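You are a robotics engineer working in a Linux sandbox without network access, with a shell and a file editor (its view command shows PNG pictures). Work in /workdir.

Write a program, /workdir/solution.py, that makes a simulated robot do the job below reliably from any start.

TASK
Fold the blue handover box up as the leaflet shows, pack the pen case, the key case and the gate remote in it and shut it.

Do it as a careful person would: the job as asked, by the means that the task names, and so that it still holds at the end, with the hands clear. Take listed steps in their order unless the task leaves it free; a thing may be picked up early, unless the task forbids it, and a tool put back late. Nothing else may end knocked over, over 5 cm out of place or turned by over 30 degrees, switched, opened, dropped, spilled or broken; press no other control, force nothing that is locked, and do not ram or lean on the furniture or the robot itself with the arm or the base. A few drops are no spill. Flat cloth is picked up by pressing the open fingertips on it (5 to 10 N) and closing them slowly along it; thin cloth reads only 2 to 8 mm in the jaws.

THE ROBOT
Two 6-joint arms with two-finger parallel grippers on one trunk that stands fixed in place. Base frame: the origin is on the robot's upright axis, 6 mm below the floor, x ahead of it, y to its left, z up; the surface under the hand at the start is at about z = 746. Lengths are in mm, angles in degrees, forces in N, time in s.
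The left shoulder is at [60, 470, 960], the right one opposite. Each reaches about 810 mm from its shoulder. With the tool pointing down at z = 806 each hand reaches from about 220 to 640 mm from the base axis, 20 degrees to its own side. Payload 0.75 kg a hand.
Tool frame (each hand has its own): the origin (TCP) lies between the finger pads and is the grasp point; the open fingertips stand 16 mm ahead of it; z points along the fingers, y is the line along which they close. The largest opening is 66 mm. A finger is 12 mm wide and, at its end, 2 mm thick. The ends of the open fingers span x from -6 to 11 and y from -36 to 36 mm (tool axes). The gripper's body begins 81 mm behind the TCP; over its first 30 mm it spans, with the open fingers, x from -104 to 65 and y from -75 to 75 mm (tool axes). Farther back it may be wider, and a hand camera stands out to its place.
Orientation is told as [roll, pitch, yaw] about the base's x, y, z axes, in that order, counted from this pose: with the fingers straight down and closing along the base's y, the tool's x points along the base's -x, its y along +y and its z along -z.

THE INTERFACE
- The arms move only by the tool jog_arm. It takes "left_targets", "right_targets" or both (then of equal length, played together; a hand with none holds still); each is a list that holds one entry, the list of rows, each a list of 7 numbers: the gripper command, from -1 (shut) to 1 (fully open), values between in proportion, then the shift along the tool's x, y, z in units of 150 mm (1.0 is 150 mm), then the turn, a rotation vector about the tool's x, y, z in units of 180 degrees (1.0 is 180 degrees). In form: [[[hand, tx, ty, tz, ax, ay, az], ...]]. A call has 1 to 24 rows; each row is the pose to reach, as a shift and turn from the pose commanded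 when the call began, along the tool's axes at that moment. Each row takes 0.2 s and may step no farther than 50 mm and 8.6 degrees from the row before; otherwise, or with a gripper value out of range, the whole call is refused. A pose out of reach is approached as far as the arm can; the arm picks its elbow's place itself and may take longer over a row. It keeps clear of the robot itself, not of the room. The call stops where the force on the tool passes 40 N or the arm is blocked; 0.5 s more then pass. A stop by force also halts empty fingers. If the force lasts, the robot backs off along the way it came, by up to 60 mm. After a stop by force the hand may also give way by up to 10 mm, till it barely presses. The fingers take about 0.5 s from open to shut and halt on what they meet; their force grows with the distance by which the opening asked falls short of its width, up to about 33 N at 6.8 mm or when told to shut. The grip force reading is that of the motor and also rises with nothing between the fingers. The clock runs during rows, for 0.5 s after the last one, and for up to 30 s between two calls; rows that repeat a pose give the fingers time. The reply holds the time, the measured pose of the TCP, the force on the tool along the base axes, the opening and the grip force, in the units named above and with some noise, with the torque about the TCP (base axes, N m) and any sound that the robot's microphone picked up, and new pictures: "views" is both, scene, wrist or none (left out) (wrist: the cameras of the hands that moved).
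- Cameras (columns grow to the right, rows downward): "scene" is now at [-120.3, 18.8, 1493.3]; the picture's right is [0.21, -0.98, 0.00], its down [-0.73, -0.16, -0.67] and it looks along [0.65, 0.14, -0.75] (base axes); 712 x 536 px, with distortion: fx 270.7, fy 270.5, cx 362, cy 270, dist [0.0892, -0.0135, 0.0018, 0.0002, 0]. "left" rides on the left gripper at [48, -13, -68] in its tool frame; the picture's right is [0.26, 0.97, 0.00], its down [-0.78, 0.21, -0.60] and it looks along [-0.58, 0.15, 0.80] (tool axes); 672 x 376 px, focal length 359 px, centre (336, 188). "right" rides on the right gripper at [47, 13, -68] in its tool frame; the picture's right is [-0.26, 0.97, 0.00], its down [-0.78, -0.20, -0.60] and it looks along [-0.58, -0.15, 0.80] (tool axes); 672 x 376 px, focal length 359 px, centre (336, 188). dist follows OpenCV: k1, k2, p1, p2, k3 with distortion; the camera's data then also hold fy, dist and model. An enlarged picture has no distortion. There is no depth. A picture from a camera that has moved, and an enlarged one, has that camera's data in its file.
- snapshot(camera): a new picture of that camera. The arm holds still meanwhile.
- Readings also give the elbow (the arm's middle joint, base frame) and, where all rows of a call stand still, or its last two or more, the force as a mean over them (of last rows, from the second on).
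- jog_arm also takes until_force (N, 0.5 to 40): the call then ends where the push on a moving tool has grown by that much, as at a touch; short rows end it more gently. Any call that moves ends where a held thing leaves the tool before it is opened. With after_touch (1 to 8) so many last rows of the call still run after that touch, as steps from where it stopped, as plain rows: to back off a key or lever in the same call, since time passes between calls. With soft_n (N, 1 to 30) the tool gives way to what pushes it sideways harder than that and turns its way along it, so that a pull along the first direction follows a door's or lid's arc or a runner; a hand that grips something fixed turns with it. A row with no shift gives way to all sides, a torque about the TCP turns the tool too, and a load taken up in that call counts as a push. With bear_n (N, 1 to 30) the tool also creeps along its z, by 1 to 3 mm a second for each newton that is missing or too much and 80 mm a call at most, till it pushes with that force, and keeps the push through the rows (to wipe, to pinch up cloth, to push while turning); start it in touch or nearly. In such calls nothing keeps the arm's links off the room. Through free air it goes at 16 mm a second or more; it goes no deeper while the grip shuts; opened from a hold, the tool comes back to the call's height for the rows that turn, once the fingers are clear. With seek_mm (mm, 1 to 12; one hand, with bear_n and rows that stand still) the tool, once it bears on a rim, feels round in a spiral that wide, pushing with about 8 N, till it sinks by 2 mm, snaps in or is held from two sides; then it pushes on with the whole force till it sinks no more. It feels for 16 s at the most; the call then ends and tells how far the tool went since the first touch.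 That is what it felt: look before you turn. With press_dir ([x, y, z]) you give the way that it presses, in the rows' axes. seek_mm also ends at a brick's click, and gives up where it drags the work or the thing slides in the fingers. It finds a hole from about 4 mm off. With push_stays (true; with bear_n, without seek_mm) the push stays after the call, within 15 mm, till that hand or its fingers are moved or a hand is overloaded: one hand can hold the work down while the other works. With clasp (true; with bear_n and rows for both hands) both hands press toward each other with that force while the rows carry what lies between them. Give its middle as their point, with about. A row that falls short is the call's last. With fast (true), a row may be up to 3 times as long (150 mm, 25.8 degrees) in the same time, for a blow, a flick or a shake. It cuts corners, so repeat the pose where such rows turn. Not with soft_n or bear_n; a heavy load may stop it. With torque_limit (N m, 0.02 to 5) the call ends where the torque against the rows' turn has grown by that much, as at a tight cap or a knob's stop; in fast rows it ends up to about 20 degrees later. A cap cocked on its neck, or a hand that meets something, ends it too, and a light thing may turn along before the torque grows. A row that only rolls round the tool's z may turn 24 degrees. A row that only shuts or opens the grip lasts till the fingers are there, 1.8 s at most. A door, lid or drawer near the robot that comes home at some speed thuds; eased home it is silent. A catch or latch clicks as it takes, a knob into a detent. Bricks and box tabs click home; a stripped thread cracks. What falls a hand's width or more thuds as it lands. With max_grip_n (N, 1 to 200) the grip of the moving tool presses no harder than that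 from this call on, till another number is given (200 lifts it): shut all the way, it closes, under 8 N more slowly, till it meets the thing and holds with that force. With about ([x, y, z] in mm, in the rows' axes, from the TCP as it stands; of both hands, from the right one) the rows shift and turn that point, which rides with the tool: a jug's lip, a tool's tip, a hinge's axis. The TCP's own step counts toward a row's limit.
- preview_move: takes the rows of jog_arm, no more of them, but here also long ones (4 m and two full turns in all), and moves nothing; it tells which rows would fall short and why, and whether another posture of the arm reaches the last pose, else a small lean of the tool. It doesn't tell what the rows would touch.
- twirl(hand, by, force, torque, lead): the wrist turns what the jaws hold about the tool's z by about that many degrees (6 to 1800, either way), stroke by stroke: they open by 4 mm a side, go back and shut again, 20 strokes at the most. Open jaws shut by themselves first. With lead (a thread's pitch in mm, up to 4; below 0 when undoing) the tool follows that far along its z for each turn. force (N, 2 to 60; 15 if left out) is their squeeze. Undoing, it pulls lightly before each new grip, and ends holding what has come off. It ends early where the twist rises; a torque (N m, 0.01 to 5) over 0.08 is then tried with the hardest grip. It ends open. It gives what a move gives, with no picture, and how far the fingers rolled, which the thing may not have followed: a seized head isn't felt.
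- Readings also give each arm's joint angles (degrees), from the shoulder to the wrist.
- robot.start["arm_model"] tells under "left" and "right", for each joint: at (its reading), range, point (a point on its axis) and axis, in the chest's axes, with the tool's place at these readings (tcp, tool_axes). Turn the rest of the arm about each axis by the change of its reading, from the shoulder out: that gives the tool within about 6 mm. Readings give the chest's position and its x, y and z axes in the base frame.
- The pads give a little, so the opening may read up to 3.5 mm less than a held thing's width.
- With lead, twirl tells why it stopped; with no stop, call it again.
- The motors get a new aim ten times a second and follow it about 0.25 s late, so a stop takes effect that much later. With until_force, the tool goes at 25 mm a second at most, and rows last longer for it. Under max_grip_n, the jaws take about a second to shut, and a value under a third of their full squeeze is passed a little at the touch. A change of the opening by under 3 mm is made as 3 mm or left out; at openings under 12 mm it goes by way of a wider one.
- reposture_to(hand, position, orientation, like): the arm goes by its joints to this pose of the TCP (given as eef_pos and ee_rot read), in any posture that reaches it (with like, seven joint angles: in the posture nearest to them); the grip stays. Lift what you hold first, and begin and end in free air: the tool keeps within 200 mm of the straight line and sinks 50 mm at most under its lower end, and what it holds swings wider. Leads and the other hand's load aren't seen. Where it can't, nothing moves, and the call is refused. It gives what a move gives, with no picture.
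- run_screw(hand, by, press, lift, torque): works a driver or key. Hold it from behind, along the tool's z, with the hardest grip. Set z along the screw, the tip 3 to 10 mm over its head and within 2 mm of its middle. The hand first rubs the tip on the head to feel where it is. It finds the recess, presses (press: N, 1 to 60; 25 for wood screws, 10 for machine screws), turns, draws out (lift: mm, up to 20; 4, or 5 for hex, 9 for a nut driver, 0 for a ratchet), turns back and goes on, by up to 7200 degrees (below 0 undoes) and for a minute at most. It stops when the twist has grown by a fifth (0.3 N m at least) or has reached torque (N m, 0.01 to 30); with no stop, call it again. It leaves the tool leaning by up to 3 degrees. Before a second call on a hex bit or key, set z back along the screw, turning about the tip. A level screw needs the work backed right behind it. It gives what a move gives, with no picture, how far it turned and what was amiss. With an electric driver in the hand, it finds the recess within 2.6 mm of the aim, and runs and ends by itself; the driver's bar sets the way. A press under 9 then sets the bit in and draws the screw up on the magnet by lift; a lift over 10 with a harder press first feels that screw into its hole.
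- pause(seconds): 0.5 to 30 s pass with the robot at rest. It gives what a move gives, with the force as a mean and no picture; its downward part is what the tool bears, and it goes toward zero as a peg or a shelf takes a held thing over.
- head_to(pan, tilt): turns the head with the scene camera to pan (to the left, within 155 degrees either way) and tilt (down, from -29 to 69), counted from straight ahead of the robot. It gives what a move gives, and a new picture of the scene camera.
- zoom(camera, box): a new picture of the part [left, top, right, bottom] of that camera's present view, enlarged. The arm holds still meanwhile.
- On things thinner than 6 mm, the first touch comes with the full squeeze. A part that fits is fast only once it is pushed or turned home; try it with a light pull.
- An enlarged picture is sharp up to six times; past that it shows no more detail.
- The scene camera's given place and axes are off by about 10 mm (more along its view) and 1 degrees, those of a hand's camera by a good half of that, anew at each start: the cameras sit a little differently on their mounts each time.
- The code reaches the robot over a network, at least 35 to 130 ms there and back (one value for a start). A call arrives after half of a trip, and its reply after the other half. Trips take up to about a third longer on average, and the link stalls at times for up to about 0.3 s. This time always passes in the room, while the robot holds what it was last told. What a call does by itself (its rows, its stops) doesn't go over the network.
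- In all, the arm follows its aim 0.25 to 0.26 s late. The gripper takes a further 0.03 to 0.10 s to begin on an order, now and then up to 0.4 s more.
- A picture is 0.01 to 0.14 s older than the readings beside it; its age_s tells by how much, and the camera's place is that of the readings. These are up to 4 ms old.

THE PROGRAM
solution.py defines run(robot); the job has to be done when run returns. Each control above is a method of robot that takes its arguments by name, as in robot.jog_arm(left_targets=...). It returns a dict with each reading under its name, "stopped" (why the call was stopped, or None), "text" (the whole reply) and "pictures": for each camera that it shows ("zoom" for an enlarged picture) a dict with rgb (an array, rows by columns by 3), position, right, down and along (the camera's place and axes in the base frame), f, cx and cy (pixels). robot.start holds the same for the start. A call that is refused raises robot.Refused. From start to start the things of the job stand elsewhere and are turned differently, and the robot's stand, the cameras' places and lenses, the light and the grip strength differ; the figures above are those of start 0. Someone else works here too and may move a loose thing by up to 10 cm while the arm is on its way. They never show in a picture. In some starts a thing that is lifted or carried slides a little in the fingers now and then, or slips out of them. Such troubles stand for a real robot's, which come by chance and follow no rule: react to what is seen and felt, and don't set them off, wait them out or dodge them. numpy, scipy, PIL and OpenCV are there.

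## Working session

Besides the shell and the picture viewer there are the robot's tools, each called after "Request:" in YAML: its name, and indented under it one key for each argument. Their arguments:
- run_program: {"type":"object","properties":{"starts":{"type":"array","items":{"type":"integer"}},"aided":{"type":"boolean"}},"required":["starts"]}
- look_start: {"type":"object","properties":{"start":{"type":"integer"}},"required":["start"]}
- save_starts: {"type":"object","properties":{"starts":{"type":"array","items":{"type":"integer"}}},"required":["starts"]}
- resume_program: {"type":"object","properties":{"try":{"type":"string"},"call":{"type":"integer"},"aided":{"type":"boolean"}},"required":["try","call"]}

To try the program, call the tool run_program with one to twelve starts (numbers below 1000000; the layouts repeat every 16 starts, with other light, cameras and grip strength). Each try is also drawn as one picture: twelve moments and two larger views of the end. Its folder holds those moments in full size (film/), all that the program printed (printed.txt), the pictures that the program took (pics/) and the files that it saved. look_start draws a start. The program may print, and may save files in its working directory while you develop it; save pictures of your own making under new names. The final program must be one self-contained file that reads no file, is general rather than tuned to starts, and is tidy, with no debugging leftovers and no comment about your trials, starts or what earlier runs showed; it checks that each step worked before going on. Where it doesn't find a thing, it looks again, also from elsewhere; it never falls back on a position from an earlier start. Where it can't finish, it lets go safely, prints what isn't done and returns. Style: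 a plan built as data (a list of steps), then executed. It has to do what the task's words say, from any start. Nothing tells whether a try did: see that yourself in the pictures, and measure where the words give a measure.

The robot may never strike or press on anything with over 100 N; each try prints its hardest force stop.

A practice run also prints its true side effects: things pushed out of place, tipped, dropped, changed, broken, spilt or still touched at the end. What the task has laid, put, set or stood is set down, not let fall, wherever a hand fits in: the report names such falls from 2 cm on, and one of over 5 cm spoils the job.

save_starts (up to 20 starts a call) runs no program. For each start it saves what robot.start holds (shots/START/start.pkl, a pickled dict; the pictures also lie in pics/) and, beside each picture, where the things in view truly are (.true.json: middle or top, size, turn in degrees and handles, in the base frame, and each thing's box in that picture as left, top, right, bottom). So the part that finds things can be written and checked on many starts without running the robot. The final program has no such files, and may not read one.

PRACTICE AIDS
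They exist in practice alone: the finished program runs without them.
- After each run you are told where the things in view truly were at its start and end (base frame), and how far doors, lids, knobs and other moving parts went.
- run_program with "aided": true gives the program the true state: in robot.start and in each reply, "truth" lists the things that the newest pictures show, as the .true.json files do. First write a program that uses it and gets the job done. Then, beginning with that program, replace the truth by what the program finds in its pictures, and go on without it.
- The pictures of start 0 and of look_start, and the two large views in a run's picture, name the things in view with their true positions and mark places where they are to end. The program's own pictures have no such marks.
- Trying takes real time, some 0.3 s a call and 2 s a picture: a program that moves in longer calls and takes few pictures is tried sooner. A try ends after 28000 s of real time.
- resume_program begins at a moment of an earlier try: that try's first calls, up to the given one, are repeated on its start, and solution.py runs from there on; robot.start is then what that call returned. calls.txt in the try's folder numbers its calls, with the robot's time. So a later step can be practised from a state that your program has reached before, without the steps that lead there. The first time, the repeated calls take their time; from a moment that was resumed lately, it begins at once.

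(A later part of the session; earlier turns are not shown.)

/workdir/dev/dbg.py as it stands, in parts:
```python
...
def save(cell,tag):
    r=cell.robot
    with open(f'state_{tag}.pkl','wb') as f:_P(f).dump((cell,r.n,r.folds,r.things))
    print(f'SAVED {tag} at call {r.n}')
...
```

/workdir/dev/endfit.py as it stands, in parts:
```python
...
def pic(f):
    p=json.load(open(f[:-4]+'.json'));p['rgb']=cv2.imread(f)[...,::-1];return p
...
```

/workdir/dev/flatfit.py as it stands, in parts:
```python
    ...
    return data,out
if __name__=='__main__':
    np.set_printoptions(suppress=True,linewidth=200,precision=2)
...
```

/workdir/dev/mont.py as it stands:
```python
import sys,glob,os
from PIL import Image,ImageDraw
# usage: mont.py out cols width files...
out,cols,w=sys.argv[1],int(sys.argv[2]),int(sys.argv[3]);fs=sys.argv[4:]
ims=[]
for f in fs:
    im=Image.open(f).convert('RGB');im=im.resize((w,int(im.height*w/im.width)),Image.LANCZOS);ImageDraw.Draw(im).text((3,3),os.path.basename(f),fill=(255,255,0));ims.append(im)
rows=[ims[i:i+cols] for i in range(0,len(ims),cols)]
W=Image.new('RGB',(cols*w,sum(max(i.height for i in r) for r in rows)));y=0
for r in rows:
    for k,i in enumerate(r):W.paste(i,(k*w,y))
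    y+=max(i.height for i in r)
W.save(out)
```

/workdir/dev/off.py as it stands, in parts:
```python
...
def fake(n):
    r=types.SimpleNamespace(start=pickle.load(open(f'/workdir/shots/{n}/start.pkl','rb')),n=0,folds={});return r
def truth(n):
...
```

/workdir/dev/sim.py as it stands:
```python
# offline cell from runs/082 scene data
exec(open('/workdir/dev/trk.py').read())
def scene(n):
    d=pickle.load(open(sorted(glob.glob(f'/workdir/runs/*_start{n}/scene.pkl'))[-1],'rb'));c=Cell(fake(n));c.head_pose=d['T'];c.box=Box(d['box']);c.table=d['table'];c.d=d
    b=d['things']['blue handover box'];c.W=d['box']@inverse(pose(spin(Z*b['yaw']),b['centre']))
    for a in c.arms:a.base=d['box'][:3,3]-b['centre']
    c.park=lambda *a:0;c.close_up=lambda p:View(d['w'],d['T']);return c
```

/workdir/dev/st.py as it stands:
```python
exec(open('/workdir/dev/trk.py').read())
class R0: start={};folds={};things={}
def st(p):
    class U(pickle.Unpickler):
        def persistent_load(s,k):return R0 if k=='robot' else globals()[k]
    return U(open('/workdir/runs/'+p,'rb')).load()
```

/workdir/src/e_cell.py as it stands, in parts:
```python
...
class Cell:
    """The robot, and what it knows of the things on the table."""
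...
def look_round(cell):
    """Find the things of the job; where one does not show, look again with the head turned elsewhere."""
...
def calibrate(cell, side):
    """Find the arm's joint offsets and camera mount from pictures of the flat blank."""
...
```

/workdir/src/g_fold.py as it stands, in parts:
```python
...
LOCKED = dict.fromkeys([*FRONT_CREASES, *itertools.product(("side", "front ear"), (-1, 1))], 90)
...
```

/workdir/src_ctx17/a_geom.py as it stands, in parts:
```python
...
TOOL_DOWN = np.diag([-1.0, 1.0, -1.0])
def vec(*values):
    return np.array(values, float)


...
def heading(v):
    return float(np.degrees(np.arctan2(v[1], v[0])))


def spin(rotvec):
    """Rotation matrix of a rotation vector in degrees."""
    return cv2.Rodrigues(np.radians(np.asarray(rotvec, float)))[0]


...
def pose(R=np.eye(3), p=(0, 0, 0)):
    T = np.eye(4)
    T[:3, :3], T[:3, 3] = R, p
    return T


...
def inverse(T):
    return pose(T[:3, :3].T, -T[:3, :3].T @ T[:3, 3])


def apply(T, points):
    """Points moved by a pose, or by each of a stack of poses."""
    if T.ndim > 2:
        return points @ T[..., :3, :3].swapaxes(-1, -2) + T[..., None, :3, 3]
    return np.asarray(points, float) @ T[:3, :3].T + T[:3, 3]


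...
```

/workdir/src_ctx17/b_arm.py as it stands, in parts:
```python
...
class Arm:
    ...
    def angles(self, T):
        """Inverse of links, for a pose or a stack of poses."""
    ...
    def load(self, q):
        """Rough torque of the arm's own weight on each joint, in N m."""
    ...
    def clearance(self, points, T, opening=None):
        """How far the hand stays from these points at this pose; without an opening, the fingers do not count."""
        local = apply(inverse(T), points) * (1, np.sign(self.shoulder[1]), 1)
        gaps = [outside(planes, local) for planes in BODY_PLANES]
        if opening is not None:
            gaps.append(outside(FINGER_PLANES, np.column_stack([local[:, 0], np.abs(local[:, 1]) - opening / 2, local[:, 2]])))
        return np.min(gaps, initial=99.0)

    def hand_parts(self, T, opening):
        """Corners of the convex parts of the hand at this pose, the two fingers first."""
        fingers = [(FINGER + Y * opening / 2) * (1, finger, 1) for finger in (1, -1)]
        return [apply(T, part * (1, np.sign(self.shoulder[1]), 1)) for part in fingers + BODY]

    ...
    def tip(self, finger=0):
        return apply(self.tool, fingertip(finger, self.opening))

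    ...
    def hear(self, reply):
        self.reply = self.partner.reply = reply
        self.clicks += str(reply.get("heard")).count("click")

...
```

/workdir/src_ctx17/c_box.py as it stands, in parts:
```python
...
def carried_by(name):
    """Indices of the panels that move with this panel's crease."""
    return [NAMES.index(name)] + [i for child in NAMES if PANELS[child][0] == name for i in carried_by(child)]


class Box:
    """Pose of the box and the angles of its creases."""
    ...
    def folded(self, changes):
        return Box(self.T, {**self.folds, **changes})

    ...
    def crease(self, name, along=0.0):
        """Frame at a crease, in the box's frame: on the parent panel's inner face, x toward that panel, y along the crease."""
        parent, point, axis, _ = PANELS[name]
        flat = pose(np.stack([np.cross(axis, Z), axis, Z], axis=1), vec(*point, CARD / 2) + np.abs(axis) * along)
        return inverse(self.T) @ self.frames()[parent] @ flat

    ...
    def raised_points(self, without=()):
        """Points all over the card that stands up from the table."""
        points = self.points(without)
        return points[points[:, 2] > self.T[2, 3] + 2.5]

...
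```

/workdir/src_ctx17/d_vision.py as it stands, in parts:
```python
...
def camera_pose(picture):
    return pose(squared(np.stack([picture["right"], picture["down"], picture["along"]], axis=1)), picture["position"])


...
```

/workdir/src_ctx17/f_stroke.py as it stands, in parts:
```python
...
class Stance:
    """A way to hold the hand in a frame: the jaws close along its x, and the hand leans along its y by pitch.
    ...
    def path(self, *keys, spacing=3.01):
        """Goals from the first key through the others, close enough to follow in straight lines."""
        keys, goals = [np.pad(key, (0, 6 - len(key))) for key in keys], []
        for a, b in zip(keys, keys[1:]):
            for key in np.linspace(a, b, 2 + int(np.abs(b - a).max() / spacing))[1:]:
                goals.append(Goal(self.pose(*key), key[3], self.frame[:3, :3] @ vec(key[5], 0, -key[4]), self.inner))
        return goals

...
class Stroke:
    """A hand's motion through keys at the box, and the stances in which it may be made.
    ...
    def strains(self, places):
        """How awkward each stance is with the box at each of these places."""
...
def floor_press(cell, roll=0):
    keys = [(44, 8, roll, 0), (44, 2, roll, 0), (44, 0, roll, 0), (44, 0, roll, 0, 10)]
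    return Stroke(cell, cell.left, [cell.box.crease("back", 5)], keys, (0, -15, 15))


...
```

```bash
cd /workdir && ls runs | sed 's/_start.*//' | uniq -c | tail -26 | tr '\n' ' '; echo; for d in runs/09[3-9]_* runs/1[01]*; do if [ -f $d/log.txt ] && grep -q "rocked" $d/log.txt; then echo -n "$(basename $d) "; fi; done; echo; ls runs/100* | head -30; for r in 092_start0 092_start3 092_start4 092_start6 088_start6; do echo == $r; grep -E "\] (clamp|rocked|opened|top|bent|rolled -7)|click" runs/$r/log.txt | sed -n '/bent/,/\] top/p' | cut -c1-190 | head -16; done
```

```text
      1 090       4 091      12 092       1 093       1 094       1 095      12 096       1 097      12 098       1 099       1 100       1 101       1 102       1 103       1 104      12 105       1 106      12 107      12 108       1 109       1 110       1 111      12 112      12 113      12 114       1 115 

my
== 092_start0
[409 1016s] bent tip [  -5.3 -127.7    3.6] F [-3.7 -5.6  8.8] w 4.0 20.1 box[426, 86, 748],21,t0 L=86.2 LF=86.5 F=-0.0 T=78.4 I=28.2
[420 1045s] rolled -74,66 x-1.2 tip [-16.5 -74.8  63.3] F [-9.3 -5.9  3.6] w 42.2 1.6 box[426, 86, 748],21,t0 F=52.5 T=71.1 I=29.4
[429 1060s] rolled -73,16 x-1.4 tip [-22.4 -61.8  12.7] F [-1.5  2.6  5.9] w 17.5 25.3 box[426, 85, 748],21,t0 T=80.0 I=87.5
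[430 1061s] clamp tip [-22.5 -70.7  12.7] F [-0.7  2.5  6.7] w 17.2 23.5 box[426, 85, 748],21,t0 I=88.8
[432 1070s] rocked 8 tip [-23.8 -74.7   9.5] F [-2.6 -2.9  5.8] w 8.2 21.8 box[425, 85, 748],21,t0 L=88.6 R=88.6 F=89.8 T=75.3 I=104.9
[433 1075s] rocked 14 tip [-26.  -74.6   4.9] F [ 1.1 -2.1  5.8] w 8.6 21.4 box[425, 85, 748],21,t0 T=78.3 I=102.1
  TXT 434 heard: click, click
[434 1079s] rocked 20 tip [-27.9 -74.7   3.3] F [-1.7 -3.4 16.7] w 8.6 21.4 box[425, 85, 748],21,t0 T=80.2 I=100.2
[437 1084s] opened tip [-27.8 -75.8   3.9] F [-2.7 -1.8  0.9] w 26.4 0.0 box[425, 85, 748],21,t0 I=99.1
[444 1100s] top tip [-16.8 -73.7  54.6] F [ 7.   2.4 23.3] w 0.0 22.3 box[425, 85, 748],21,t0 T=87.1 I=92.1
== 092_start3
[511 1111s] bent tip [  -3.3 -127.4    3.2] F [-2.6 -3.8  6.4] w 3.0 33.5 box[380, 125, 745],25,t0 L=86.9 LF=84.2 F=-0.0 T=88.8 I=20.5
[524 1139s] rolled -74,66 x-1.3 tip [-14.5 -75.9  63.2] F [-4.2 -4.6  1.8] w 42.1 1.3 box[380, 124, 745],25,t0 F=51.4 T=74.3
[533 1154s] rolled -73,16 x-0.7 tip [-20.7 -57.9  17. ] F [-3.6 -0.8  3.8] w 21.3 31.9 box[380, 124, 745],25,t0 I=64.3
[534 1156s] clamp tip [-20.9 -68.6  16.8] F [-4.8  0.1  5.3] w 21.1 31.0 box[380, 124, 745],25,t0 T=94.7 I=65.7
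[536 1163s] rocked 8 tip [-20.1 -74.3  15.4] F [-5.4 -6.7  7.5] w 8.4 23.7 box[379, 125, 745],25,t0 R=88.4 F=89.9 T=73.0 I=107.2
[537 1167s] rocked 14 tip [-21.2 -74.3  11.5] F [-0.7 -2.6  9.3] w 8.4 24.2 box[379, 124, 745],25,t0 T=77.6 I=102.8
  TXT 538 heard: click, click
[538 1171s] rocked 20 tip [-24.2 -74.6   6.3] F [-3.4 -4.1 15.3] w 8.4 23.7 box[378, 123, 745],24,t0 T=80.2 I=100.2
[541 1176s] opened tip [-24.4 -74.8   5.7] F [-0.3 -0.5  1.5] w 26.5 0.0 box[378, 123, 745],24,t0 I=99.0
[549 1191s] top tip [-16.8 -74.5  54.3] F [ 4.3  1.3 25.2] w 0.0 22.8 box[378, 123, 745],24,t0 T=85.7 I=93.4
== 092_start4
[421 1014s] bent tip [  -3.7 -126.2    3.9] F [-2.5 -4.3  7.3] w 3.6 23.7 box[387, 130, 749],26,t0 L=86.4 R=86.6 LF=78.7 F=-0.0 T=81.6 I=27.2
[432 1041s] rolled -74,66 x-1.1 tip [-16.8 -74.4  63.3] F [-8.8 -5.8  3.4] w 43.2 1.8 box[387, 130, 749],26,t0 L=82.1 LF=81.0 F=51.0 T=72.0 I=30.4
[441 1056s] rolled -73,16 x-1.1 tip [-21.9 -60.3  15.5] F [-6.2 -1.4  3.1] w 17.8 18.4 box[387, 130, 749],26,t0 T=81.3 I=85.5
[442 1058s] clamp tip [-21.9 -69.4  15.4] F [-6.5 -1.8  4.6] w 17.6 17.7 box[387, 130, 749],26,t0 I=86.7
[444 1066s] rocked 8 tip [-22.4 -73.3  12.6] F [-2.8 -2.7  5.8] w 8.5 23.2 box[387, 130, 749],26,t0 F=89.9 T=71.8 I=108.4
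[445 1070s] rocked 14 tip [-24.  -73.5   9. ] F [ 1.  -0.4  6.7] w 8.5 23.3 box[387, 130, 749],26,t0 T=73.8 I=106.5
[446 1074s] rocked 20 tip [-26.3 -73.3   4.1] F [ 0.1 -1.5 13.7] w 8.5 23.4 box[387, 130, 749],26,t0 T=76.3 I=104.0
[451 1081s] clamp tip [-15.  -74.5  23.2] F [7.  5.3 0.3] w 8.5 23.8 box[387, 129, 749],26,t0 
[453 1089s] rocked 8 tip [-16.9 -74.4  20.7] F [-1.6 -1.4  5.6] w 8.5 24.1 box[387, 129, 749],26,t0 RB=89.6
[454 1094s] rocked 14 tip [-18.7 -74.3  16.8] F [1.7 0.8 5.5] w 8.5 23.9 box[387, 129, 749],26,t0 
[455 1098s] rocked 20 tip [-22.  -74.3  11.5] F [-0.7 -0.7 13.5] w 8.5 23.9 box[386, 129, 749],25,t0 T=77.9 I=102.5
[456 1103s] rocked 20 tip [-24.5 -74.2   7. ] F [-0.8 -0.4 11.2] w 8.5 23.0 box[386, 128, 749],25,t0 
[457 1108s] rocked 20 tip [-27.2 -74.3   4.1] F [-1.7 -1.1  8.7] w 8.5 24.1 box[385, 128, 749],25,t0 T=79.1 I=101.3
[462 1115s] clamp tip [-14.4 -74.9  24.6] F [-2.9 -1.  -0.3] w 8.6 23.8 box[385, 128, 749],25,t0 
[464 1122s] rocked 8 tip [-16.1 -74.9  22.5] F [-1.  -0.9  5.6] w 8.6 23.8 box[385, 128, 749],25,t0 
[465 1126s] rocked 14 tip [-17.9 -74.8  18.7] F [0.8 0.1 7. ] w 8.5 23.9 box[385, 127, 749],25,t0 
== 092_start6
[429 1000s] bent tip [ -57.3 -127.9    7.3] F [-2.5 -2.5  7.3] w 2.4 30.2 box[416, 184, 740],37,t0 L=85.7 R=86.4 LF=85.2 F=-0.0 T=72.4 I=33.6
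[443 1035s] clamp tip [-92.3 -14.   23.4] F [-0.2  4.   1.6] w 1.9 32.5 box[418, 185, 740],38,t0 L=91.5
[464 1075s] rolled -74,66 x-0.9 tip [-19.3 -69.7  63.6] F [-9.  -6.   3.9] w 41.5 2.6 box[412, 187, 740],28,t0 RF=84.8 F=59.0 I=28.6
[475 1094s] rolled -73,16 x-1.1 tip [-23.  -69.6   9.9] F [-4.6 -4.3 -4.5] w 8.2 33.4 box[413, 188, 740],28,t0 F=89.9 T=72.5 I=107.8
[476 1095s] clamp tip [-23.1 -73.6   9.9] F [-4.3 -3.4  0.8] w 8.2 33.2 box[413, 188, 740],28,t0 
[478 1103s] rocked 8 tip [-24.5 -72.8   7.8] F [-3.3 -6.5  7.3] w 8.2 33.5 box[412, 188, 740],28,t0 
[479 1107s] rocked 14 tip [-26.7 -72.4   5.3] F [ 2.9 -3.1  8.2] w 8.2 33.3 box[412, 188, 740],28,t0 T=73.6 I=106.7
[501 1147s] clamp tip [-91.8 -14.9  23. ] F [-0.3  3.4  2.3] w 1.9 33.3 box[411, 193, 740],28,t0 L=91.5 I=105.3
[539 1206s] clamp tip [-13.4 -73.6  23.7] F [-2.9 -2.6  2.1] w 8.4 33.0 box[401, 147, 740],19,t0 RB=82.4 T=74.5
[541 1214s] rocked 8 tip [-15.5 -74.   22.4] F [-1.  -2.5  6. ] w 8.4 33.2 box[401, 147, 740],19,t0 
[542 1218s] rocked 14 tip [-16.9 -73.9  19.3] F [ 1.8 -0.6  8.7] w 8.4 33.3 box[401, 147, 740],19,t0 
[543 1222s] rocked 20 tip [-19.6 -74.1  15.3] F [ 0.7 -1.5 15.8] w 8.4 32.7 box[400, 146, 740],19,t0 T=76.1 I=104.2
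[544 1226s] rocked 20 tip [-21.4 -74.1  11.8] F [ 2.5 -0.3 13.3] w 8.4 32.7 box[400, 146, 740],19,t0 T=77.6 I=102.8
[545 1230s] rocked 20 tip [-23.7 -74.7   8.4] F [-0.5 -2.  12.5] w 8.4 32.5 box[399, 145, 740],18,t0 T=78.6 I=101.8
[546 1234s] rocked 20 tip [-25.9 -75.    5.6] F [2.4 0.1 9.9] w 8.2 32.9 box[399, 145, 740],18,t0 
[547 1238s] rocked 20 tip [-27.3 -75.    4.1] F [-3.  -3.5 12.9] w 8.2 33.6 box[398, 145, 740],18,t0 
== 088_start6
[475 1071s] bent tip [ -53.9 -125.8    4.7] F [ 2.6 -1.3  6.7] w 3.8 20.9 box[405, 212, 740],33,t0 L=86.0 R=86.1 LF=86.5 F=-0.0 T=80.9 I=24.0
[492 1111s] clamp tip [-92.1 -15.8  22.8] F [-0.4  3.2  2.9] w 1.9 33.0 box[407, 213, 740],33,t0 L=91.7
[512 1150s] rolled -74,66 x-0.9 tip [-31.3 -74.5  63.9] F [-8.6 -6.6  3.9] w 43.0 1.9 box[396, 188, 740],24,t0 F=51.1 T=75.5 I=25.1
[521 1166s] rolled -73,16 x-1.5 tip [-37.3 -62.6  16.4] F [-3.1 -0.6  6.5] w 15.4 20.4 box[397, 189, 740],24,t0 L=88.1 T=75.6 I=94.5
[522 1168s] clamp tip [-36.6 -72.7  16.2] F [-6.5 -1.5 11.1] w 9.6 21.3 box[397, 189, 740],24,t0 LF=90.0 F=89.9 T=69.4 I=109.0
[524 1175s] rocked 8 tip [-36.9 -73.   19.1] F [-2.8 -4.5 11.5] w 8.2 32.6 box[396, 188, 740],23,t0 RB=89.2 T=63.4 I=116.4
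[525 1179s] rocked 14 tip [-39.1 -73.4  16.6] F [-3.5 -4.3 16.3] w 8.4 32.5 box[396, 186, 740],22,t0 R=90.9 RB=87.3
[526 1183s] rocked 20 tip [-39.8 -74.1  12.8] F [-1.7 -3.5 21.1] w 8.4 33.0 box[396, 185, 740],21,t0 T=65.7 I=114.2
[529 1188s] opened tip [-39.4 -74.   13.5] F [ 1.5  1.2 -0.2] w 26.4 1.0 box[396, 185, 740],21,t0 R=89.3 F=88.9 I=100.1
[537 1204s] top tip [-29.9 -71.3  55. ] F [ 9.5  5.2 28.3] w 0.0 25.5 box[396, 185, 740],21,t0 L=90.4 R=90.4 LF=87.7 RF=87.7 F=52.0 T=50.7 I=70.9
```

```bash
cd /workdir && cat dev/endfit.py; cat dev/dry.sh; sed -n 1,60p dev/dry.py; ls runs/107_start* | head -20; cat runs/114_start242/pics/015_left.json; ls shots | tr '\n' ' '
```

```text
import glob,json
exec(''.join(l for f in sorted(glob.glob('/workdir/src/*.py')) for l in open(f) if '#DEV' not in l)+open('/workdir/dev/dbg.py').read())
def pic(f):
    p=json.load(open(f[:-4]+'.json'));p['rgb']=cv2.imread(f)[...,::-1];return p
def setup(d):
    sc=sorted(glob.glob(d+'/pics/*scene.png'));zs=sorted(glob.glob(d+'/pics/*zoom.png'))
    p=pic(sc[2]);H=camera_pose(p)
    found=find_box(View(p,H),[Box(shift((425,100,742)))],600)
    v=View(pic(zs[0]),inverse(found.T)@H);assert fit_camera(v) is not None
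    T=H@inverse(v.T);B=level(T);return B@inverse(T)@H,B[2,3],zs
def hv(f,H):
    v=View(pic(f),H);v.hide([ROBOT_PLATE+(60,0,960)]);return v
def show(b):return (b.T[:2,3].round(),round(heading(b.T[:,0])),' '.join(f'{SH[k]}={b.folds[k]:.0f}' for k in SH if b.folds[k]!=90))
END={207:(386,95,12),209:(444,47,18),210:(428,66,20),211:(424,33,22),212:(406,61,18),213:(384,163,17),214:(446,43,14),215:(407,48,23),216:(423,43,20),217:(392,47,22),223:(369,80,18)}
BEFORE={**LOCKED,('back ear',-1):86.,('back ear',1):86.,'back':88,'lid':92,'flap':62.,('wing',-1):93.,('wing',1):93.}
export OMP_NUM_THREADS=1; cd /workdir; (python3 dev/dry.py $1 > /tmp/d1.txt 2>&1 &  python3 dev/dry.py $2 > /tmp/d2.txt 2>&1; wait); cat /tmp/d1.txt /tmp/d2.txt | sed -E 's/plan [012]\.[0-9] \[[^]]*\] -?[0-9]+ \[[^]]*\];? ?//g; s/transfer -?[0-9]+ -?1 [012]\.[0-9]* right 0//' | sed -E "s#dip -?[0-9.]+ -?[0-9.]+ *##g; s#stroke left -?[08] -?1 0 0\.[0-9];? ?##g; s#ear plan[^;]*;?##g" | grep -vE '^[0-9]+ [a-z_]+ [0-9]+s *$' | cut -c1-220
# dry run of the plan with a perfect robot: python3 dev/dry.py N...
exec(open('/workdir/dev/sim.py').read());exec(open('/workdir/dev/st.py').read())
import contextlib
servo_log=note=save=looked=sighted=lambda *a,**k:0
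class Fake:
    class Refused(Exception):pass
    def __init__(s,c):s.c=c;s.n=0;s.clock=0;s.thick=2;s.rep=dict(c.robot.start);s.worst=99
    def out(s,**k):
        s.n+=1;r=dict(s.rep,stopped=None,text='');s.clock+=.6+k.get('seconds',0)
        for a in s.c.arms:
            rows=k.get(a.side+'_targets')
            if rows:
                s.clock+=.2*len(rows[0]);P=[np.eye(4)]+[small_pose(np.array(x[1:])*([150]*3+[180]*3)) for x in rows[0]]
                for A,B in zip(P,P[1:]):
                    m=pose_vector(inverse(A)@B)
                    if norm(m[:3])>50 or norm(m[3:])>8.6:print('   ROW TOO LONG',m)
                Q=a.angles(np.array([a.command@inverse(P[-1])@p for p in P]));mg=np.minimum(Q-JOINT_LOW,JOINT_HIGH-Q).min(0)
                if np.delete(mg,4).min()<-4.5 or (JOINT_HIGH-Q)[:,4].min()<-5:print('   LIMIT',a.side,mg.round())
                if np.abs(np.diff(Q,axis=0)).max()>30:print('   JUMP',a.side,np.abs(np.diff(Q,axis=0)).max(0).round())
                fs=[f.name for f in __import__('traceback').extract_stack()]
                if a.side=='left' and 'nip_wing' in fs and 'approach' in fs or 'swing' in fs:
                    cp=s.c.box.raised_points()[::2];g=min(a.clearance(cp,a.true_pose(q),(x[0]+1)*33) for q,x in zip(Q[1:],rows[0]))
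                    if g<2.5:print('   CARD',a.side,round(g),[f for f in fs if f not in('<module>',)][1:3])
                rm=min(s.c.room(np.vstack(a.hand_parts(a.true_pose(q),a.grip)[2:])) for q in Q)
                if rm<2:print('   ROOM',a.side,round(rm),min(s.c.obstacles,key=lambda k:min(outside(s.c.obstacles[k],np.vstack(a.hand_parts(a.true_pose(q),a.grip)[2:])).min() for q in Q)),round(norm(a.wrench[:3])),[f.name for f in __import__('traceback').extract_stack()[-6:-3]][::-1][1])
            r[a.side+'_joint angles']=np.insert(a.signs*a.aim,2,0);r[a.side+'_eef_pos']=a.links(a.aim)[2][:3,3];r[a.side+'_opening']=max(a.grip,s.thick)
        return r
    jog_arm=pause=reposture_to=out
for n in sys.argv[1:]:
    c,_,_,things=st(sorted(glob.glob(f'/workdir/runs/*_start{n}/state_3.pkl'))[-1][14:]);CELL[0]=c;c.map_robot();c.sides=[('side',-1),('side',1)];c.robot.start=c.left.reply
    R=c.robot=c.left.robot=c.right.robot=Fake(c);c.park(*c.arms);c.check_box=lambda:0;seen={}
    SEQ={'side':[0,5,20,40,74,74,85],'front ear':[0,50,84],'back ear':[0,50,87],'front':[0,32,32,9,9,90],'top':[0,45],'inner':[0,20,20,135],'back':[0,42],'wing':[0,85,85,93],'flap':[0,62]}
    def look(loose=None):
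        for k in loose or ():
            if k=='flap' and loose[k][1]<50:continue
            s=SEQ.get(k if isinstance(k,str) else k[0]);i=seen[k]=seen.get(k,-1)+1
            if s and i<len(s):c.box=c.box.folded({k:s[i]})
    c.look=look
    def glance(loose):c.box=c.box.folded({'back':90,'lid':70})
    c.glance=glance
    where={it:resting(c,pose(spin(Z*(things[it.name]['yaw']+90)),things[it.name]['centre']+c.right.base)) for it in(PEN_CASE,KEY_CASE,REMOTE)}
    def sight_from_head(cell,it,T,span):return where.get(it,c.box.T@it.spot)
    def sight_from_hand(cell,arm,it,T,span,share):return where.pop(it)
    def clamp(arm,most=0):arm.jaws(0,4);arm.clicks=most
    def front_is_locked(cell):
        if cell.right.clicks:cell.park(*cell.arms);cell.box=cell.box.folded(LOCKED);return True
    print('#####',n,c.box.T[:2,3].round(),round(heading(c.box.T[:,0])),'tray',c.tray[:2,3].round())
    for i,(what,step,*args) in list(enumerate(PLAN))[4:]:
        R.thick=36 if step is pack else 2;t=time.time();buf=io.StringIO()
        with contextlib.redirect_stdout(buf):
            for k in range(2):
                try:step(c,*args);break
                except Trouble as e:print('TROUBLE',e);let_go(c)
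        L=[l.strip() for l in buf.getvalue().split('\n') if l.strip() and not (l.startswith('  ear') and n!=0) and not(l.startswith('  stroke') and float(l.split()[-1])<1.0)]
        if L:print(i,step.__name__,f'{time.time()-t:.0f}s','; '.join(dict.fromkeys(L)))
    print('calls',R.n,'clock',round(R.clock))
runs/107_start57:
my

runs/107_start59:
my

runs/107_start61:
my

runs/107_start62:
my

runs/107_start63:
my
pics

runs/107_start64:
my

runs/107_start65:
{"position": [283.7, 277.0, 1079.5], "right": [0.2952, 0.9554, -0.0033], "down": [0.7657, -0.2345, 0.599], "along": [0.5715, -0.1794, -0.8007], "f": 359.1, "cx": 336.0, "cy": 188.0, "age_s": 0.037}0 1 10 11 12 13 14 15 2 3 4 5 6 7 8 9 
```

Request:
save_starts:
  starts: [242,246]

```text
shots/242: start.pkl, pics/000_scene.true.json, pics/000_right.true.json, pics/000_left.true.json
shots/246: start.pkl, pics/000_scene.true.json, pics/000_right.true.json, pics/000_left.true.json
```

```bash
cd /workdir && cat > dev/recell.py <<'E'
# python3 dev/recell.py RUN_startN : rebuild the calibrated cell of an unaided try from its pictures -> runs/RUN/state_c.pkl
exec(open('/workdir/dev/endfit.py').read())
import os
def recell(run):
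    d='/workdir/runs/'+run;n=run.split('start')[1]
    files=[f for f in sorted(glob.glob(d+'/pics/*.png'),key=lambda f:int(os.path.basename(f).split('_')[0])) if '/000_' not in f]
    class F(Spy):
        def __init__(s):s.start=pickle.load(open(f'/workdir/shots/{n}/start.pkl','rb'));s.n=0;s.folds={};s.things={};s.files=files
        def nxt(s,**k):
            f=files.pop(0);s.last=f;return {'pictures':{f[:-4].split('_')[-1]:pic(f)}}
        head_to=snapshot=zoom=nxt
    r=F();c=Cell(r);rep=dict(r.start);c.left.hear(rep)
    def put(a,T):a.aim=a.angles(T);rep[a.side+'_joint angles']=np.insert(a.signs*a.aim,2,0);rep[a.side+'_eef_pos']=T[:3,3]
    Cell.go=lambda s,a,*k:put(a,camera_pose(pic(files[0]))@inverse(a.mount))
    Cell.park=lambda s,*arms:[put(a,pose(TOOL_DOWN,a.shoulder+vec(250,np.sign(a.shoulder[1])*60,110))) for a in arms]
    look_round(c);calibrate(c,'left');calibrate(c,'right')
    for a in c.arms:print(a.side,a.offsets,a.base)
    print('box',c.box.T[:3,3],heading(c.box.T[:,0]),'tray',c.tray[:3,3],heading(c.tray[:,0]))
    os.chdir(d);save(c,'c');os.chdir('/workdir');return c
if __name__=='__main__':
    for run in sys.argv[1:]:recell(run)
E
time python3 dev/recell.py 114_start242 114_start246; ls runs/114_start246/pics/*.png | tail -44 | xargs -n1 basename | tr '\n' ' '; wc -l runs/114_start246/calls.txt
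```

```text
left [ 0.4 -0.3  0.5  0.5 -1.3  2. ] [ 1.1  0.  -6.8]
right [ 1.6 -0.4  1.3 -5.5  0.3 -0.5] [10.9 10.3 -4.8]
box [465.  185.2 743.1] 13.811411196055586 tray [ 410.9 -156.9  741.6] 84.0
SAVED c at call 0
left [-0.3 -0.1  0.4  4.2  2.7  3.6] [  8.6  -2.4 -25.1]
right [-0.1  0.   0.2  1.8  2.1  0.2] [ 14.3   1.6 -22.9]
box [450.2 234.  716.3] 18.28700613706817 tray [411.2 -81.1 714.8] 93.0
SAVED c at call 0
377_zoom.png 386_zoom.png 387_zoom.png 389_zoom.png 400_zoom.png 401_zoom.png 404_zoom.png 413_zoom.png 430_zoom.png 431_zoom.png 438_zoom.png 440_zoom.png 444_zoom.png 465_zoom.png 466_zoom.png 468_zoom.png 477_zoom.png 479_zoom.png 483_zoom.png 537_zoom.png 538_zoom.png 539_zoom.png 541_zoom.png 550_zoom.png 551_zoom.png 555_zoom.png 566_zoom.png 585_zoom.png 586_zoom.png 593_zoom.png 596_zoom.png 607_zoom.png 608_zoom.png 613_zoom.png 637_zoom.png 638_zoom.png 639_scene.png 640_zoom.png 641_zoom.png 642_zoom.png 643_zoom.png 644_zoom.png 645_zoom.png 646_zoom.png 589 runs/114_start246/calls.txt
real	0m6.941s
user	0m7.942s
sys	0m0.474s
```

```bash
cd /workdir && P=runs/114_start246/pics; python3 dev/mont.py /tmp/m.png 4 380 $P/444_zoom.png $P/465_zoom.png $P/537_zoom.png $P/566_zoom.png $P/585_zoom.png $P/593_zoom.png $P/596_zoom.png $P/607_zoom.png $P/613_zoom.png $P/637_zoom.png $P/639_scene.png $P/646_zoom.png; sed -n 525,589p runs/114_start246/calls.txt | awk '{printf "%s:%s:%s ", $1,$2,substr($4,1,3)}'
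```

```text
525:1219.1:pau 526:1224.8:jog 527:1228.5:jog 528:1230.9:jog 529:1232.4:jog 530:1232.5:zoo 531:1232.8:zoo 532:1236.6:jog 533:1238.6:jog 534:1239.5:jog 535:1240.3:jog 536:1241.1:jog 537:1241.9:jog 538:1242.1:zoo 539:1243.8:jog 540:1244.9:jog 541:1245.0:zoo 542:1249.4:jog 543:1251.7:jog 544:1253.3:jog 545:1258.8:jog 546:1261.8:jog 547:1270.4:pau 548:1273.5:jog 549:1274.9:jog 550:1277.2:jog 551:1277.3:zoo 552:1277.6:zoo 553:1283.2:jog 554:1285.4:jog 555:1286.4:jog 556:1287.4:jog 557:1287.6:zoo 558:1293.3:jog 559:1295.8:jog 560:1297.2:jog 561:1300.2:jog 562:1303.1:jog 563:1311.7:pau 564:1316.0:jog 565:1318.4:jog 566:1320.0:jog 567:1322.1:jog 568:1324.0:jog 569:1325.2:jog 570:1326.8:jog 571:1329.4:jog 572:1330.2:rep 573:1334.7:jog 574:1335.9:jog 575:1338.0:jog 576:1339.3:jog 577:1340.3:rep 578:1345.7:jog 579:1348.2:jog 580:1348.3:zoo 581:1348.7:zoo 582:1349.0:sna 583:1350.5:zoo 584:1351.1:zoo 585:1351.7:zoo 586:1352.2:zoo 587:1352.8:zoo 588:1353.4:zoo 589:1354.0:zoo 
```

View /tmp/m.png

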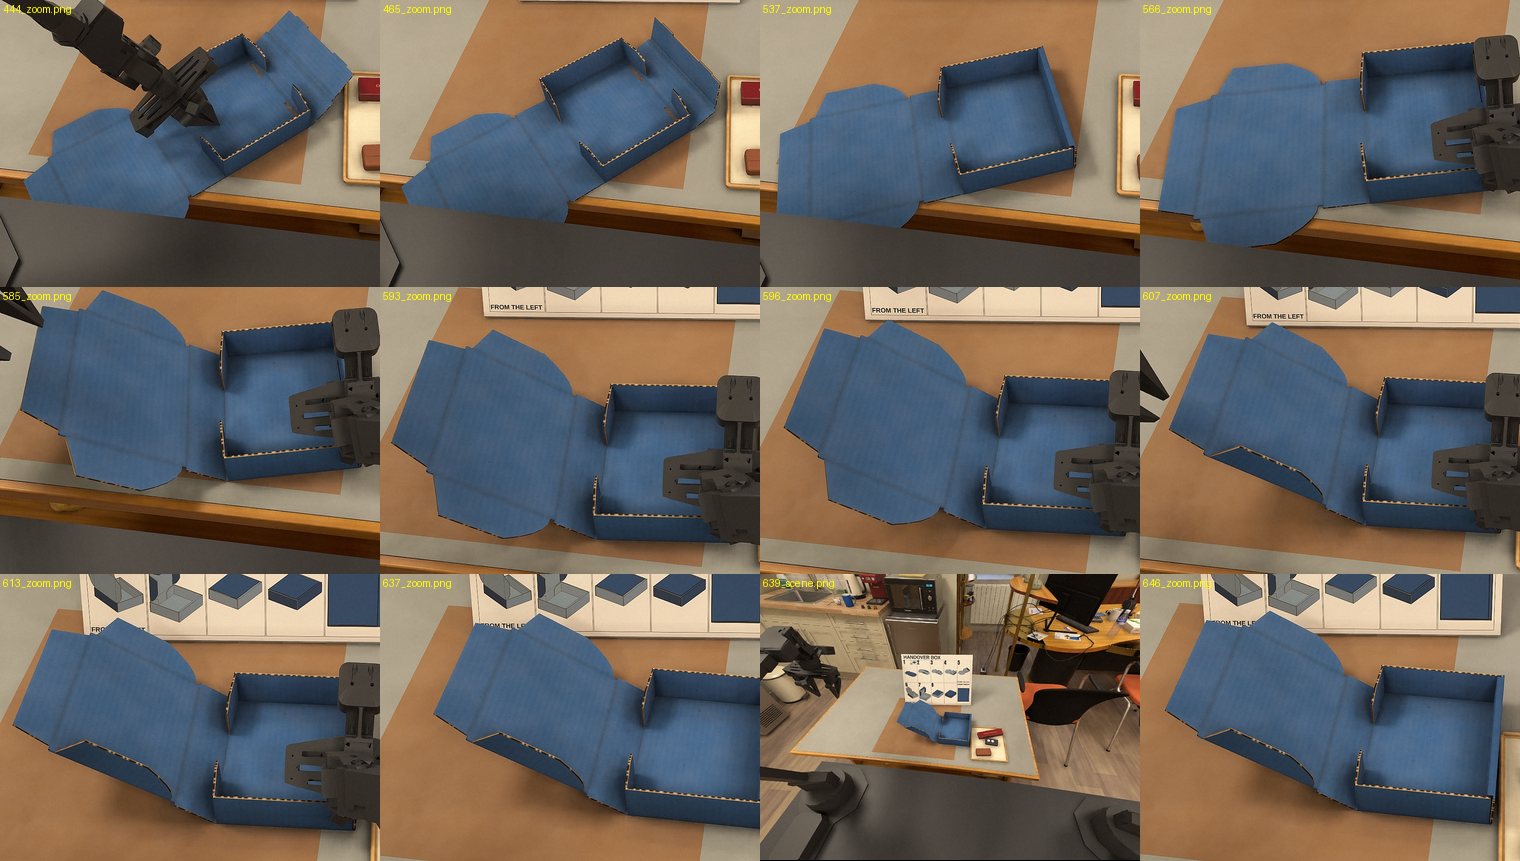

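```bash
cd /workdir && sed -n 80,152p src/c_box.py | grep -A14 "def crease"; grep -A8 -E "^def (sections|block|outside|planes_of|rounded)" src/a_geom.py; cat > /tmp/t.py <<'E'
exec(open('/workdir/dev/endfit.py').read())
class R:
    start={};folds={};things={};n=0
c=load(R,'114_start242/state_c.pkl')
c.box=Box(pose(spin(Z*32),(399,138,743.1))).folded({**LOCKED,('back ear',1):86,('back ear',-1):86})
a=c.right;a.reply['right_joint angles']=[59.7,52.4,0,69.5,-25.4,30.8,52.8];a.reply['right_eef_pos']=vec(413.5,48.6,768.6)
a.reply['left_joint angles']=[32.0,30.5,0.0,117.5,68.5,28.8,-1.0];a.reply['left_eef_pos']=vec(373.9,168.6,767.2)
for h in c.arms:print(h.side,apply(inverse(c.box.T),h.tip()),(inverse(c.box.T)@h.tool)[:3,:3].round(2).T.tolist())
def dense(parts):return np.vstack([(p[:,None]*t+p[None]*(1-t)).reshape(-1,3) for p in parts for t in(0,.17,.33,.5)])
places=np.array([pose(spin(Z*y),(x,yy,743.1)) for x,yy,y in((399,138,32),(426,86,21),(380,125,25),(412,188,28),(401,147,19),(430,150,35))])
for along in(60,80):
 for roll in(-15,-25,-35):
  for pitch in(0,12,24):
   out=[]
   for inner in(1,-1):
    keys=[(5,70,roll,0),(5,55,roll,0,20)]
    s=Stroke(c,c.left,[c.box.crease('front',along)],keys,(pitch,),(inner,))
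    g=[min(c.left.clearance(dense(a.hand_parts(Stance(c.box.crease('front',-20),p+r,1).pose(8,z,0,9),9)),s.poses[0,-1],0) for r in(-8,8) for z in(3,22)) for p in(-15,-25,-35)]
    out.append(f'{np.round(g)} {s.strains(places)[:,0].round()}')
   print(along,roll,pitch,*out)
E
python3 /tmp/t.py
```

```text
    def crease(self, name, along=0.0):
        """Frame at a crease, in the box's frame: on the parent panel's inner face, x toward that panel, y along the crease."""
        parent, point, axis, _ = PANELS[name]
        flat = pose(np.stack([np.cross(axis, Z), axis, Z], axis=1), vec(*point, CARD / 2) + np.abs(axis) * along)
        return inverse(self.T) @ self.frames()[parent] @ flat

    def solids(self):
        """Corners of each panel in the box's frame."""
        frames = Box(np.eye(4), self.folds).frames().values()
        return [apply(T, np.pad(outline, ((0, 0), (0, 1)))) for T, outline in zip(frames, OUTLINES)]

    def rim(self):
        """Points along the cut edges and round the floor, in the box's frame."""
        frames = np.array(list(Box(np.eye(4), self.folds).frames().values()))[EDGE_PANEL]
        points = apply(frames, EDGE_POINT[:, None])[:, 0]
def sections(*slices):
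    """Corners of a convex solid that is given as slices of (z, x range, y range)."""
    return np.array([(x, y, z) for z, xs, ys in slices for x in xs for y in ys], float)


def block(xs, ys, zs):
    return sections(*[(z, xs, ys) for z in zs])


def rounded(corners, radius):
    """Points on the solid grown by radius."""
    return (np.asarray(corners)[:, None] + radius * unit(block(*[(-1, 0, 1)] * 3))).reshape(-1, 3)


def planes_of(corners):
    return np.unique(ConvexHull(corners).equations.round(4), axis=0)


def outside(planes, points):
    """About how far each point lies outside the convex solid with these faces."""
    return np.tensordot(planes, np.insert(points, 3, 1, axis=-1), (1, -1)).max(0)


def level(T):
    return pose(spin(Z * heading(T[:3, 0])), T[:3, 3])
left [-6.6 35.   3.6] [[-0.97, 0.15, 0.19], [0.04, 0.86, -0.5], [-0.24, -0.48, -0.84]]
right [-22.4 -74.9   4.3] [[-0.84, 0.0, -0.55], [-0.0, 1.0, 0.0], [0.55, 0.0, -0.84]]
60 -15 0 [-29. -25.  -6.] [54. 54. 54.  8. 54. 54.] [-28. -29. -15.] [54. 54. 54.  6. 54. 54.]
60 -15 12 [-28. -10.   1.] [54. 54. 54. 54. 54. 54.] [-29. -16. -11.] [54. 54. 54. 54. 54. 54.]
60 -15 24 [-8.  0.  3.] [54. 54. 54. 54. 54. 54.] [-14.  -9.  -6.] [54. 54. 54. 54. 54. 54.]
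60 -25 0 [-13. -14.  -6.] [54. 54. 54. 54. 54. 54.] [-14. -14. -10.] [54. 54. 54. 54. 54. 54.]
60 -25 12 [-14.  -9.  10.] [54. 54. 54. 54. 54. 54.] [-14.  -9.   3.] [54. 54. 54. 54. 54. 54.]
60 -25 24 [-9.  8. 17.] [54. 54. 54. 54. 54. 54.] [-11.   3.  12.] [54. 54. 54. 54. 54. 54.]
60 -35 0 [-14. -13.   3.] [54. 54. 54. 54. 54. 54.] [-14. -14.   3.] [54. 54. 54. 54. 54. 54.]
60 -35 12 [-13.   0.  12.] [54. 54. 54. 54. 54. 54.] [-13.  -7.   9.] [54. 54. 54. 54. 54. 54.]
60 -35 24 [-3. 10. 27.] [54. 54. 54. 54. 54. 54.] [-9.  8. 22.] [54. 54. 54. 54. 54. 54.]
80 -15 0 [-29. -10.   2.] [54. 54. 54. 54. 54. 54.] [-29. -17. -13.] [54. 54. 54. 18. 54. 54.]
80 -15 12 [-12.  -1.   3.] [54. 54. 54. 54. 54. 54.] [-19. -11. -10.] [54. 54. 54. 54. 54. 54.]
80 -15 24 [ 1.  2. 18.] [54. 54. 54. 54. 54. 54.] [-10.  -7.   4.] [54. 54. 54. 54. 54. 54.]
80 -25 0 [-13. -10.  14.] [54. 54. 54. 54. 54. 54.] [-13. -12.   3.] [54. 54. 54. 54. 54. 54.]
80 -25 12 [-10.   5.  19.] [54. 54. 54. 54. 54. 54.] [-11.  -1.   7.] [54. 54. 54. 54. 54. 54.]
80 -25 24 [ 6. 15. 22.] [54. 54. 54. 54. 54. 54.] [-2. 11. 15.] [54. 54. 54. 54. 54. 54.]
80 -35 0 [-14.   3.  14.] [54. 54. 54. 54. 54. 54.] [-14.  -3.   6.] [54. 54. 54. 54. 54. 54.]
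80 -35 12 [-3.  8. 28.] [54. 54. 54. 54. 54. 54.] [-9.  7. 19.] [54. 54. 54. 54. 54. 54.]
80 -35 24 [ 7. 23. 33.] [54. 54. 54. 54. 54. 54.] [ 0. 19. 31.] [54. 54. 54. 54. 54. 54.]
```

```bash
cd /workdir && sed -i 's/for roll in(-15,-25,-35)/for roll in(20,30,42)/' /tmp/t.py && python3 /tmp/t.py | tail -18
```

```text
60 20 0 [-17. -17. -11.] [0. 0. 0. 0. 0. 0.] [-17. -18. -15.] [0. 0. 0. 0. 0. 0.]
60 20 12 [-17. -11. -10.] [0. 2. 0. 0. 0. 0.] [-17. -15.   1.] [0. 1. 0. 0. 0. 0.]
60 20 24 [ -9. -10.  -1.] [ 0. 54.  0.  0.  0.  0.] [-14.   2.   5.] [ 0. 17.  0.  0.  0.  0.]
60 30 0 [-12. -13.  -1.] [0. 0. 0. 0. 0. 0.] [-13. -13.  -1.] [0. 0. 0. 0. 0. 0.]
60 30 12 [-14.  -0.   3.] [0. 0. 0. 0. 0. 0.] [-14.  -8.   3.] [0. 0. 0. 0. 0. 0.]
60 30 24 [-5.  1.  7.] [0. 2. 0. 0. 0. 0.] [-9.  5. 22.] [0. 1. 0. 0. 0. 0.]
60 42 0 [-11. -12.  11.] [0. 0. 0. 0. 0. 0.] [-12. -12.   3.] [ 26.   0. 145.  34. 134.   9.]
60 42 12 [-12.  -0.  17.] [0. 0. 0. 0. 0. 0.] [-12.  -6.  15.] [22.  1. 26. 48. 31. 13.]
60 42 24 [-3. 14. 23.] [0. 0. 0. 0. 0. 0.] [-7.  8. 25.] [18.  1. 20. 31. 21. 11.]
80 20 0 [-17. -10.  -4.] [0. 1. 0. 0. 0. 0.] [-17. -17.  -3.] [0. 0. 0. 0. 0. 0.]
80 20 12 [-11.  -9.   0.] [0. 5. 0. 0. 0. 0.] [-16.  -1.   1.] [0. 3. 0. 0. 0. 0.]
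80 20 24 [-9. -3. 15.] [ 0. 54.  0.  0.  1.  0.] [-3.  5.  8.] [ 0. 54.  0.  0.  0.  0.]
80 30 0 [-13.  -2.   4.] [0. 0. 0. 0. 0. 0.] [-13.  -3.   5.] [0. 0. 0. 0. 0. 0.]
80 30 12 [-5.  1.  7.] [0. 0. 0. 0. 0. 0.] [-10.   1.  19.] [0. 0. 0. 0. 0. 0.]
80 30 24 [ 2.  5. 15.] [0. 9. 0. 0. 0. 0.] [-2. 18. 26.] [0. 4. 0. 0. 0. 0.]
80 42 0 [-12.   6.  15.] [0. 0. 0. 0. 0. 0.] [-12.  -3.  11.] [ 21.   0.  29.  41. 142.   8.]
80 42 12 [-1. 14. 19.] [0. 0. 0. 0. 0. 0.] [-9.  9. 23.] [ 19.   1.  22. 142.  26.  11.]
80 42 24 [12. 19. 26.] [0. 1. 0. 0. 0. 0.] [ 5. 22. 36.] [16.  0. 17. 27. 17.  9.]
```

```bash
cd /workdir && sed -i '/^for along/,$d' /tmp/t.py && cat >> /tmp/t.py <<'E'
card=Box(np.eye(4),c.box.folds).raised_points(carried_by('front'))
print([ (w.pitch,w.inner) for w in floor_press(c,-30).stances]);print(floor_press(c,-30).strains(places).round(1))
for ra in(-20,-45):
 for along in(20,50):
  for roll in(-30,-40):
   for pitch in(0,15,28):
    out=[]
    for inner in(1,-1):
     keys=[(44,20,roll,0),(149,6,roll,0),(149,0,roll,0,20)]
     s=Stroke(c,c.left,[c.box.crease('back',along)],keys,(-pitch,),(inner,))
     g=[min(c.left.clearance(dense(a.hand_parts(Stance(c.box.crease('front',ra),p+r,1).pose(8,z,0,9),9)),s.poses[0,-2],0) for r in(0,) for z in(3,22,50,66)) for p in(-15,-25,-35)]
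     out.append(f'{np.round(g)} card {min(c.left.clearance(card,T,0) for T in s.poses[0]):.0f} {s.strains(places)[:,0].round()}')
    print(ra,along,roll,pitch,s.poses[0,0,0,2].round(1),*out)
E
python3 /tmp/t.py | tail -31
```

```text
[(0, 1), (0, -1), (-15, 1), (-15, -1), (15, 1), (15, -1)]
[[ 30.3  11.7  47.7   0.4  12.5  16.7]
 [  4.    0.    9.7   0.4  66.7  69.2]
 [ 19.5   2.5  41.8   0.4  24.3  30.4]
 [  1.9   0.   24.4   0.4  23.5  29. ]
 [ 12.8   0.   34.7   0.4  41.6  45.9]
 [142.3   9.   28.6   0.4  17.  148.3]]
-20 20 -30 0 0.0 [-22. -22. -21.] card 7 [ 13.   0.  27. 117. 132.   3.] [-11.  -7.  -3.] card 6 [4. 0. 0. 0. 0. 2.]
-20 20 -30 15 -0.3 [-17. -15. -13.] card -5 [ 21.   4.  26. 136. 146.  13.] [-9.  1.  6.] card 3 [0. 0. 0. 0. 0. 0.]
-20 20 -30 28 -0.5 [-9.  3. 13.] card -7 [ 22.   5.  25. 143.  29.  16.] [ 2.  9. 14.] card 0 [0. 4. 0. 0. 0. 0.]
-20 20 -40 0 0.0 [-13.  -9.  -9.] card 5 [  7. 111.   1.   0.   1.  15.] [-8. -4.  0.] card 2 [5. 0. 0. 0. 0. 4.]
-20 20 -40 15 -0.3 [-5. -1.  2.] card -8 [ 29. 111.  26.  13.  25.  45.] [-5.  3. 14.] card -2 [0. 0. 0. 0. 0. 0.]
-20 20 -40 28 -0.5 [-1. 12. 15.] card -8 [ 45. 126.  44.  30.  44. 126.] [ 5. 19. 21.] card -8 [0. 1. 0. 0. 0. 0.]
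-20 50 -30 0 0.0 [-21. -21. -13.] card 4 [ 12.   0.  22. 127. 141.   3.] [-4.  2.  6.] card 4 [0. 0. 0. 0. 0. 0.]
-20 50 -30 15 -0.3 [-15.  -0.  11.] card 3 [ 18.   3.  22. 143.  29.  11.] [ 1. 14. 19.] card -4 [0. 0. 0. 0. 0. 0.]
-20 50 -30 28 -0.5 [11. 23. 34.] card -14 [19.  8. 21. 31. 24. 13.] [14. 29. 35.] card -14 [ 0. 13.  0.  0.  0.  0.]
-20 50 -40 0 0.0 [-9. -8. -8.] card -4 [  7. 106.   7.   0.   9.  31.] [-3.  8. 12.] card -5 [1. 0. 0. 0. 0. 0.]
-20 50 -40 15 -0.3 [-1.  5. 14.] card -5 [ 38. 118.  35.  21.  35. 131.] [ 1. 18. 22.] card -6 [0. 0. 0. 0. 0. 0.]
-20 50 -40 28 -0.5 [11. 24. 37.] card -14 [130. 135. 131.  39. 129. 120.] [18. 31. 36.] card -14 [0. 6. 0. 0. 0. 0.]
-45 20 -30 0 0.0 [-21. -21. -16.] card 7 [ 13.   0.  27. 117. 132.   3.] [-7. -2.  3.] card 6 [4. 0. 0. 0. 0. 2.]
-45 20 -30 15 -0.3 [-15.  -5.   7.] card -5 [ 21.   4.  26. 136. 146.  13.] [ 2. 11. 15.] card 3 [0. 0. 0. 0. 0. 0.]
-45 20 -30 28 -0.5 [ 7. 21. 31.] card -7 [ 22.   5.  25. 143.  29.  16.] [14. 26. 31.] card 0 [0. 4. 0. 0. 0. 0.]
-45 20 -40 0 0.0 [-9. -8. -8.] card 5 [  7. 111.   1.   0.   1.  15.] [-3.  7. 10.] card 2 [5. 0. 0. 0. 0. 4.]
-45 20 -40 15 -0.3 [-1.  3. 10.] card -8 [ 29. 111.  26.  13.  25.  45.] [ 2. 16. 20.] card -2 [0. 0. 0. 0. 0. 0.]
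-45 20 -40 28 -0.5 [ 7. 19. 33.] card -8 [ 45. 126.  44.  30.  44. 126.] [14. 27. 32.] card -8 [0. 1. 0. 0. 0. 0.]
-45 50 -30 0 0.0 [-21.  -7.   4.] card 4 [ 12.   0.  22. 127. 141.   3.] [ 2. 18. 23.] card 4 [0. 0. 0. 0. 0. 0.]
-45 50 -30 15 -0.3 [ 7. 14. 24.] card 3 [ 18.   3.  22. 143.  29.  11.] [14. 29. 37.] card -4 [0. 0. 0. 0. 0. 0.]
-45 50 -30 28 -0.5 [21. 32. 37.] card -14 [19.  8. 21. 31. 24. 13.] [25. 34. 52.] card -14 [ 0. 13.  0.  0.  0.  0.]
-45 50 -40 0 0.0 [-8. -6.  9.] card -4 [  7. 106.   7.   0.   9.  31.] [ 2. 22. 24.] card -5 [1. 0. 0. 0. 0. 0.]
-45 50 -40 15 -0.3 [ 8. 19. 32.] card -5 [ 38. 118.  35.  21.  35. 131.] [18. 34. 38.] card -6 [0. 0. 0. 0. 0. 0.]
-45 50 -40 28 -0.5 [26. 44. 54.] card -14 [130. 135. 131.  39. 129. 120.] [33. 49. 53.] card -14 [0. 6. 0. 0. 0. 0.]
```

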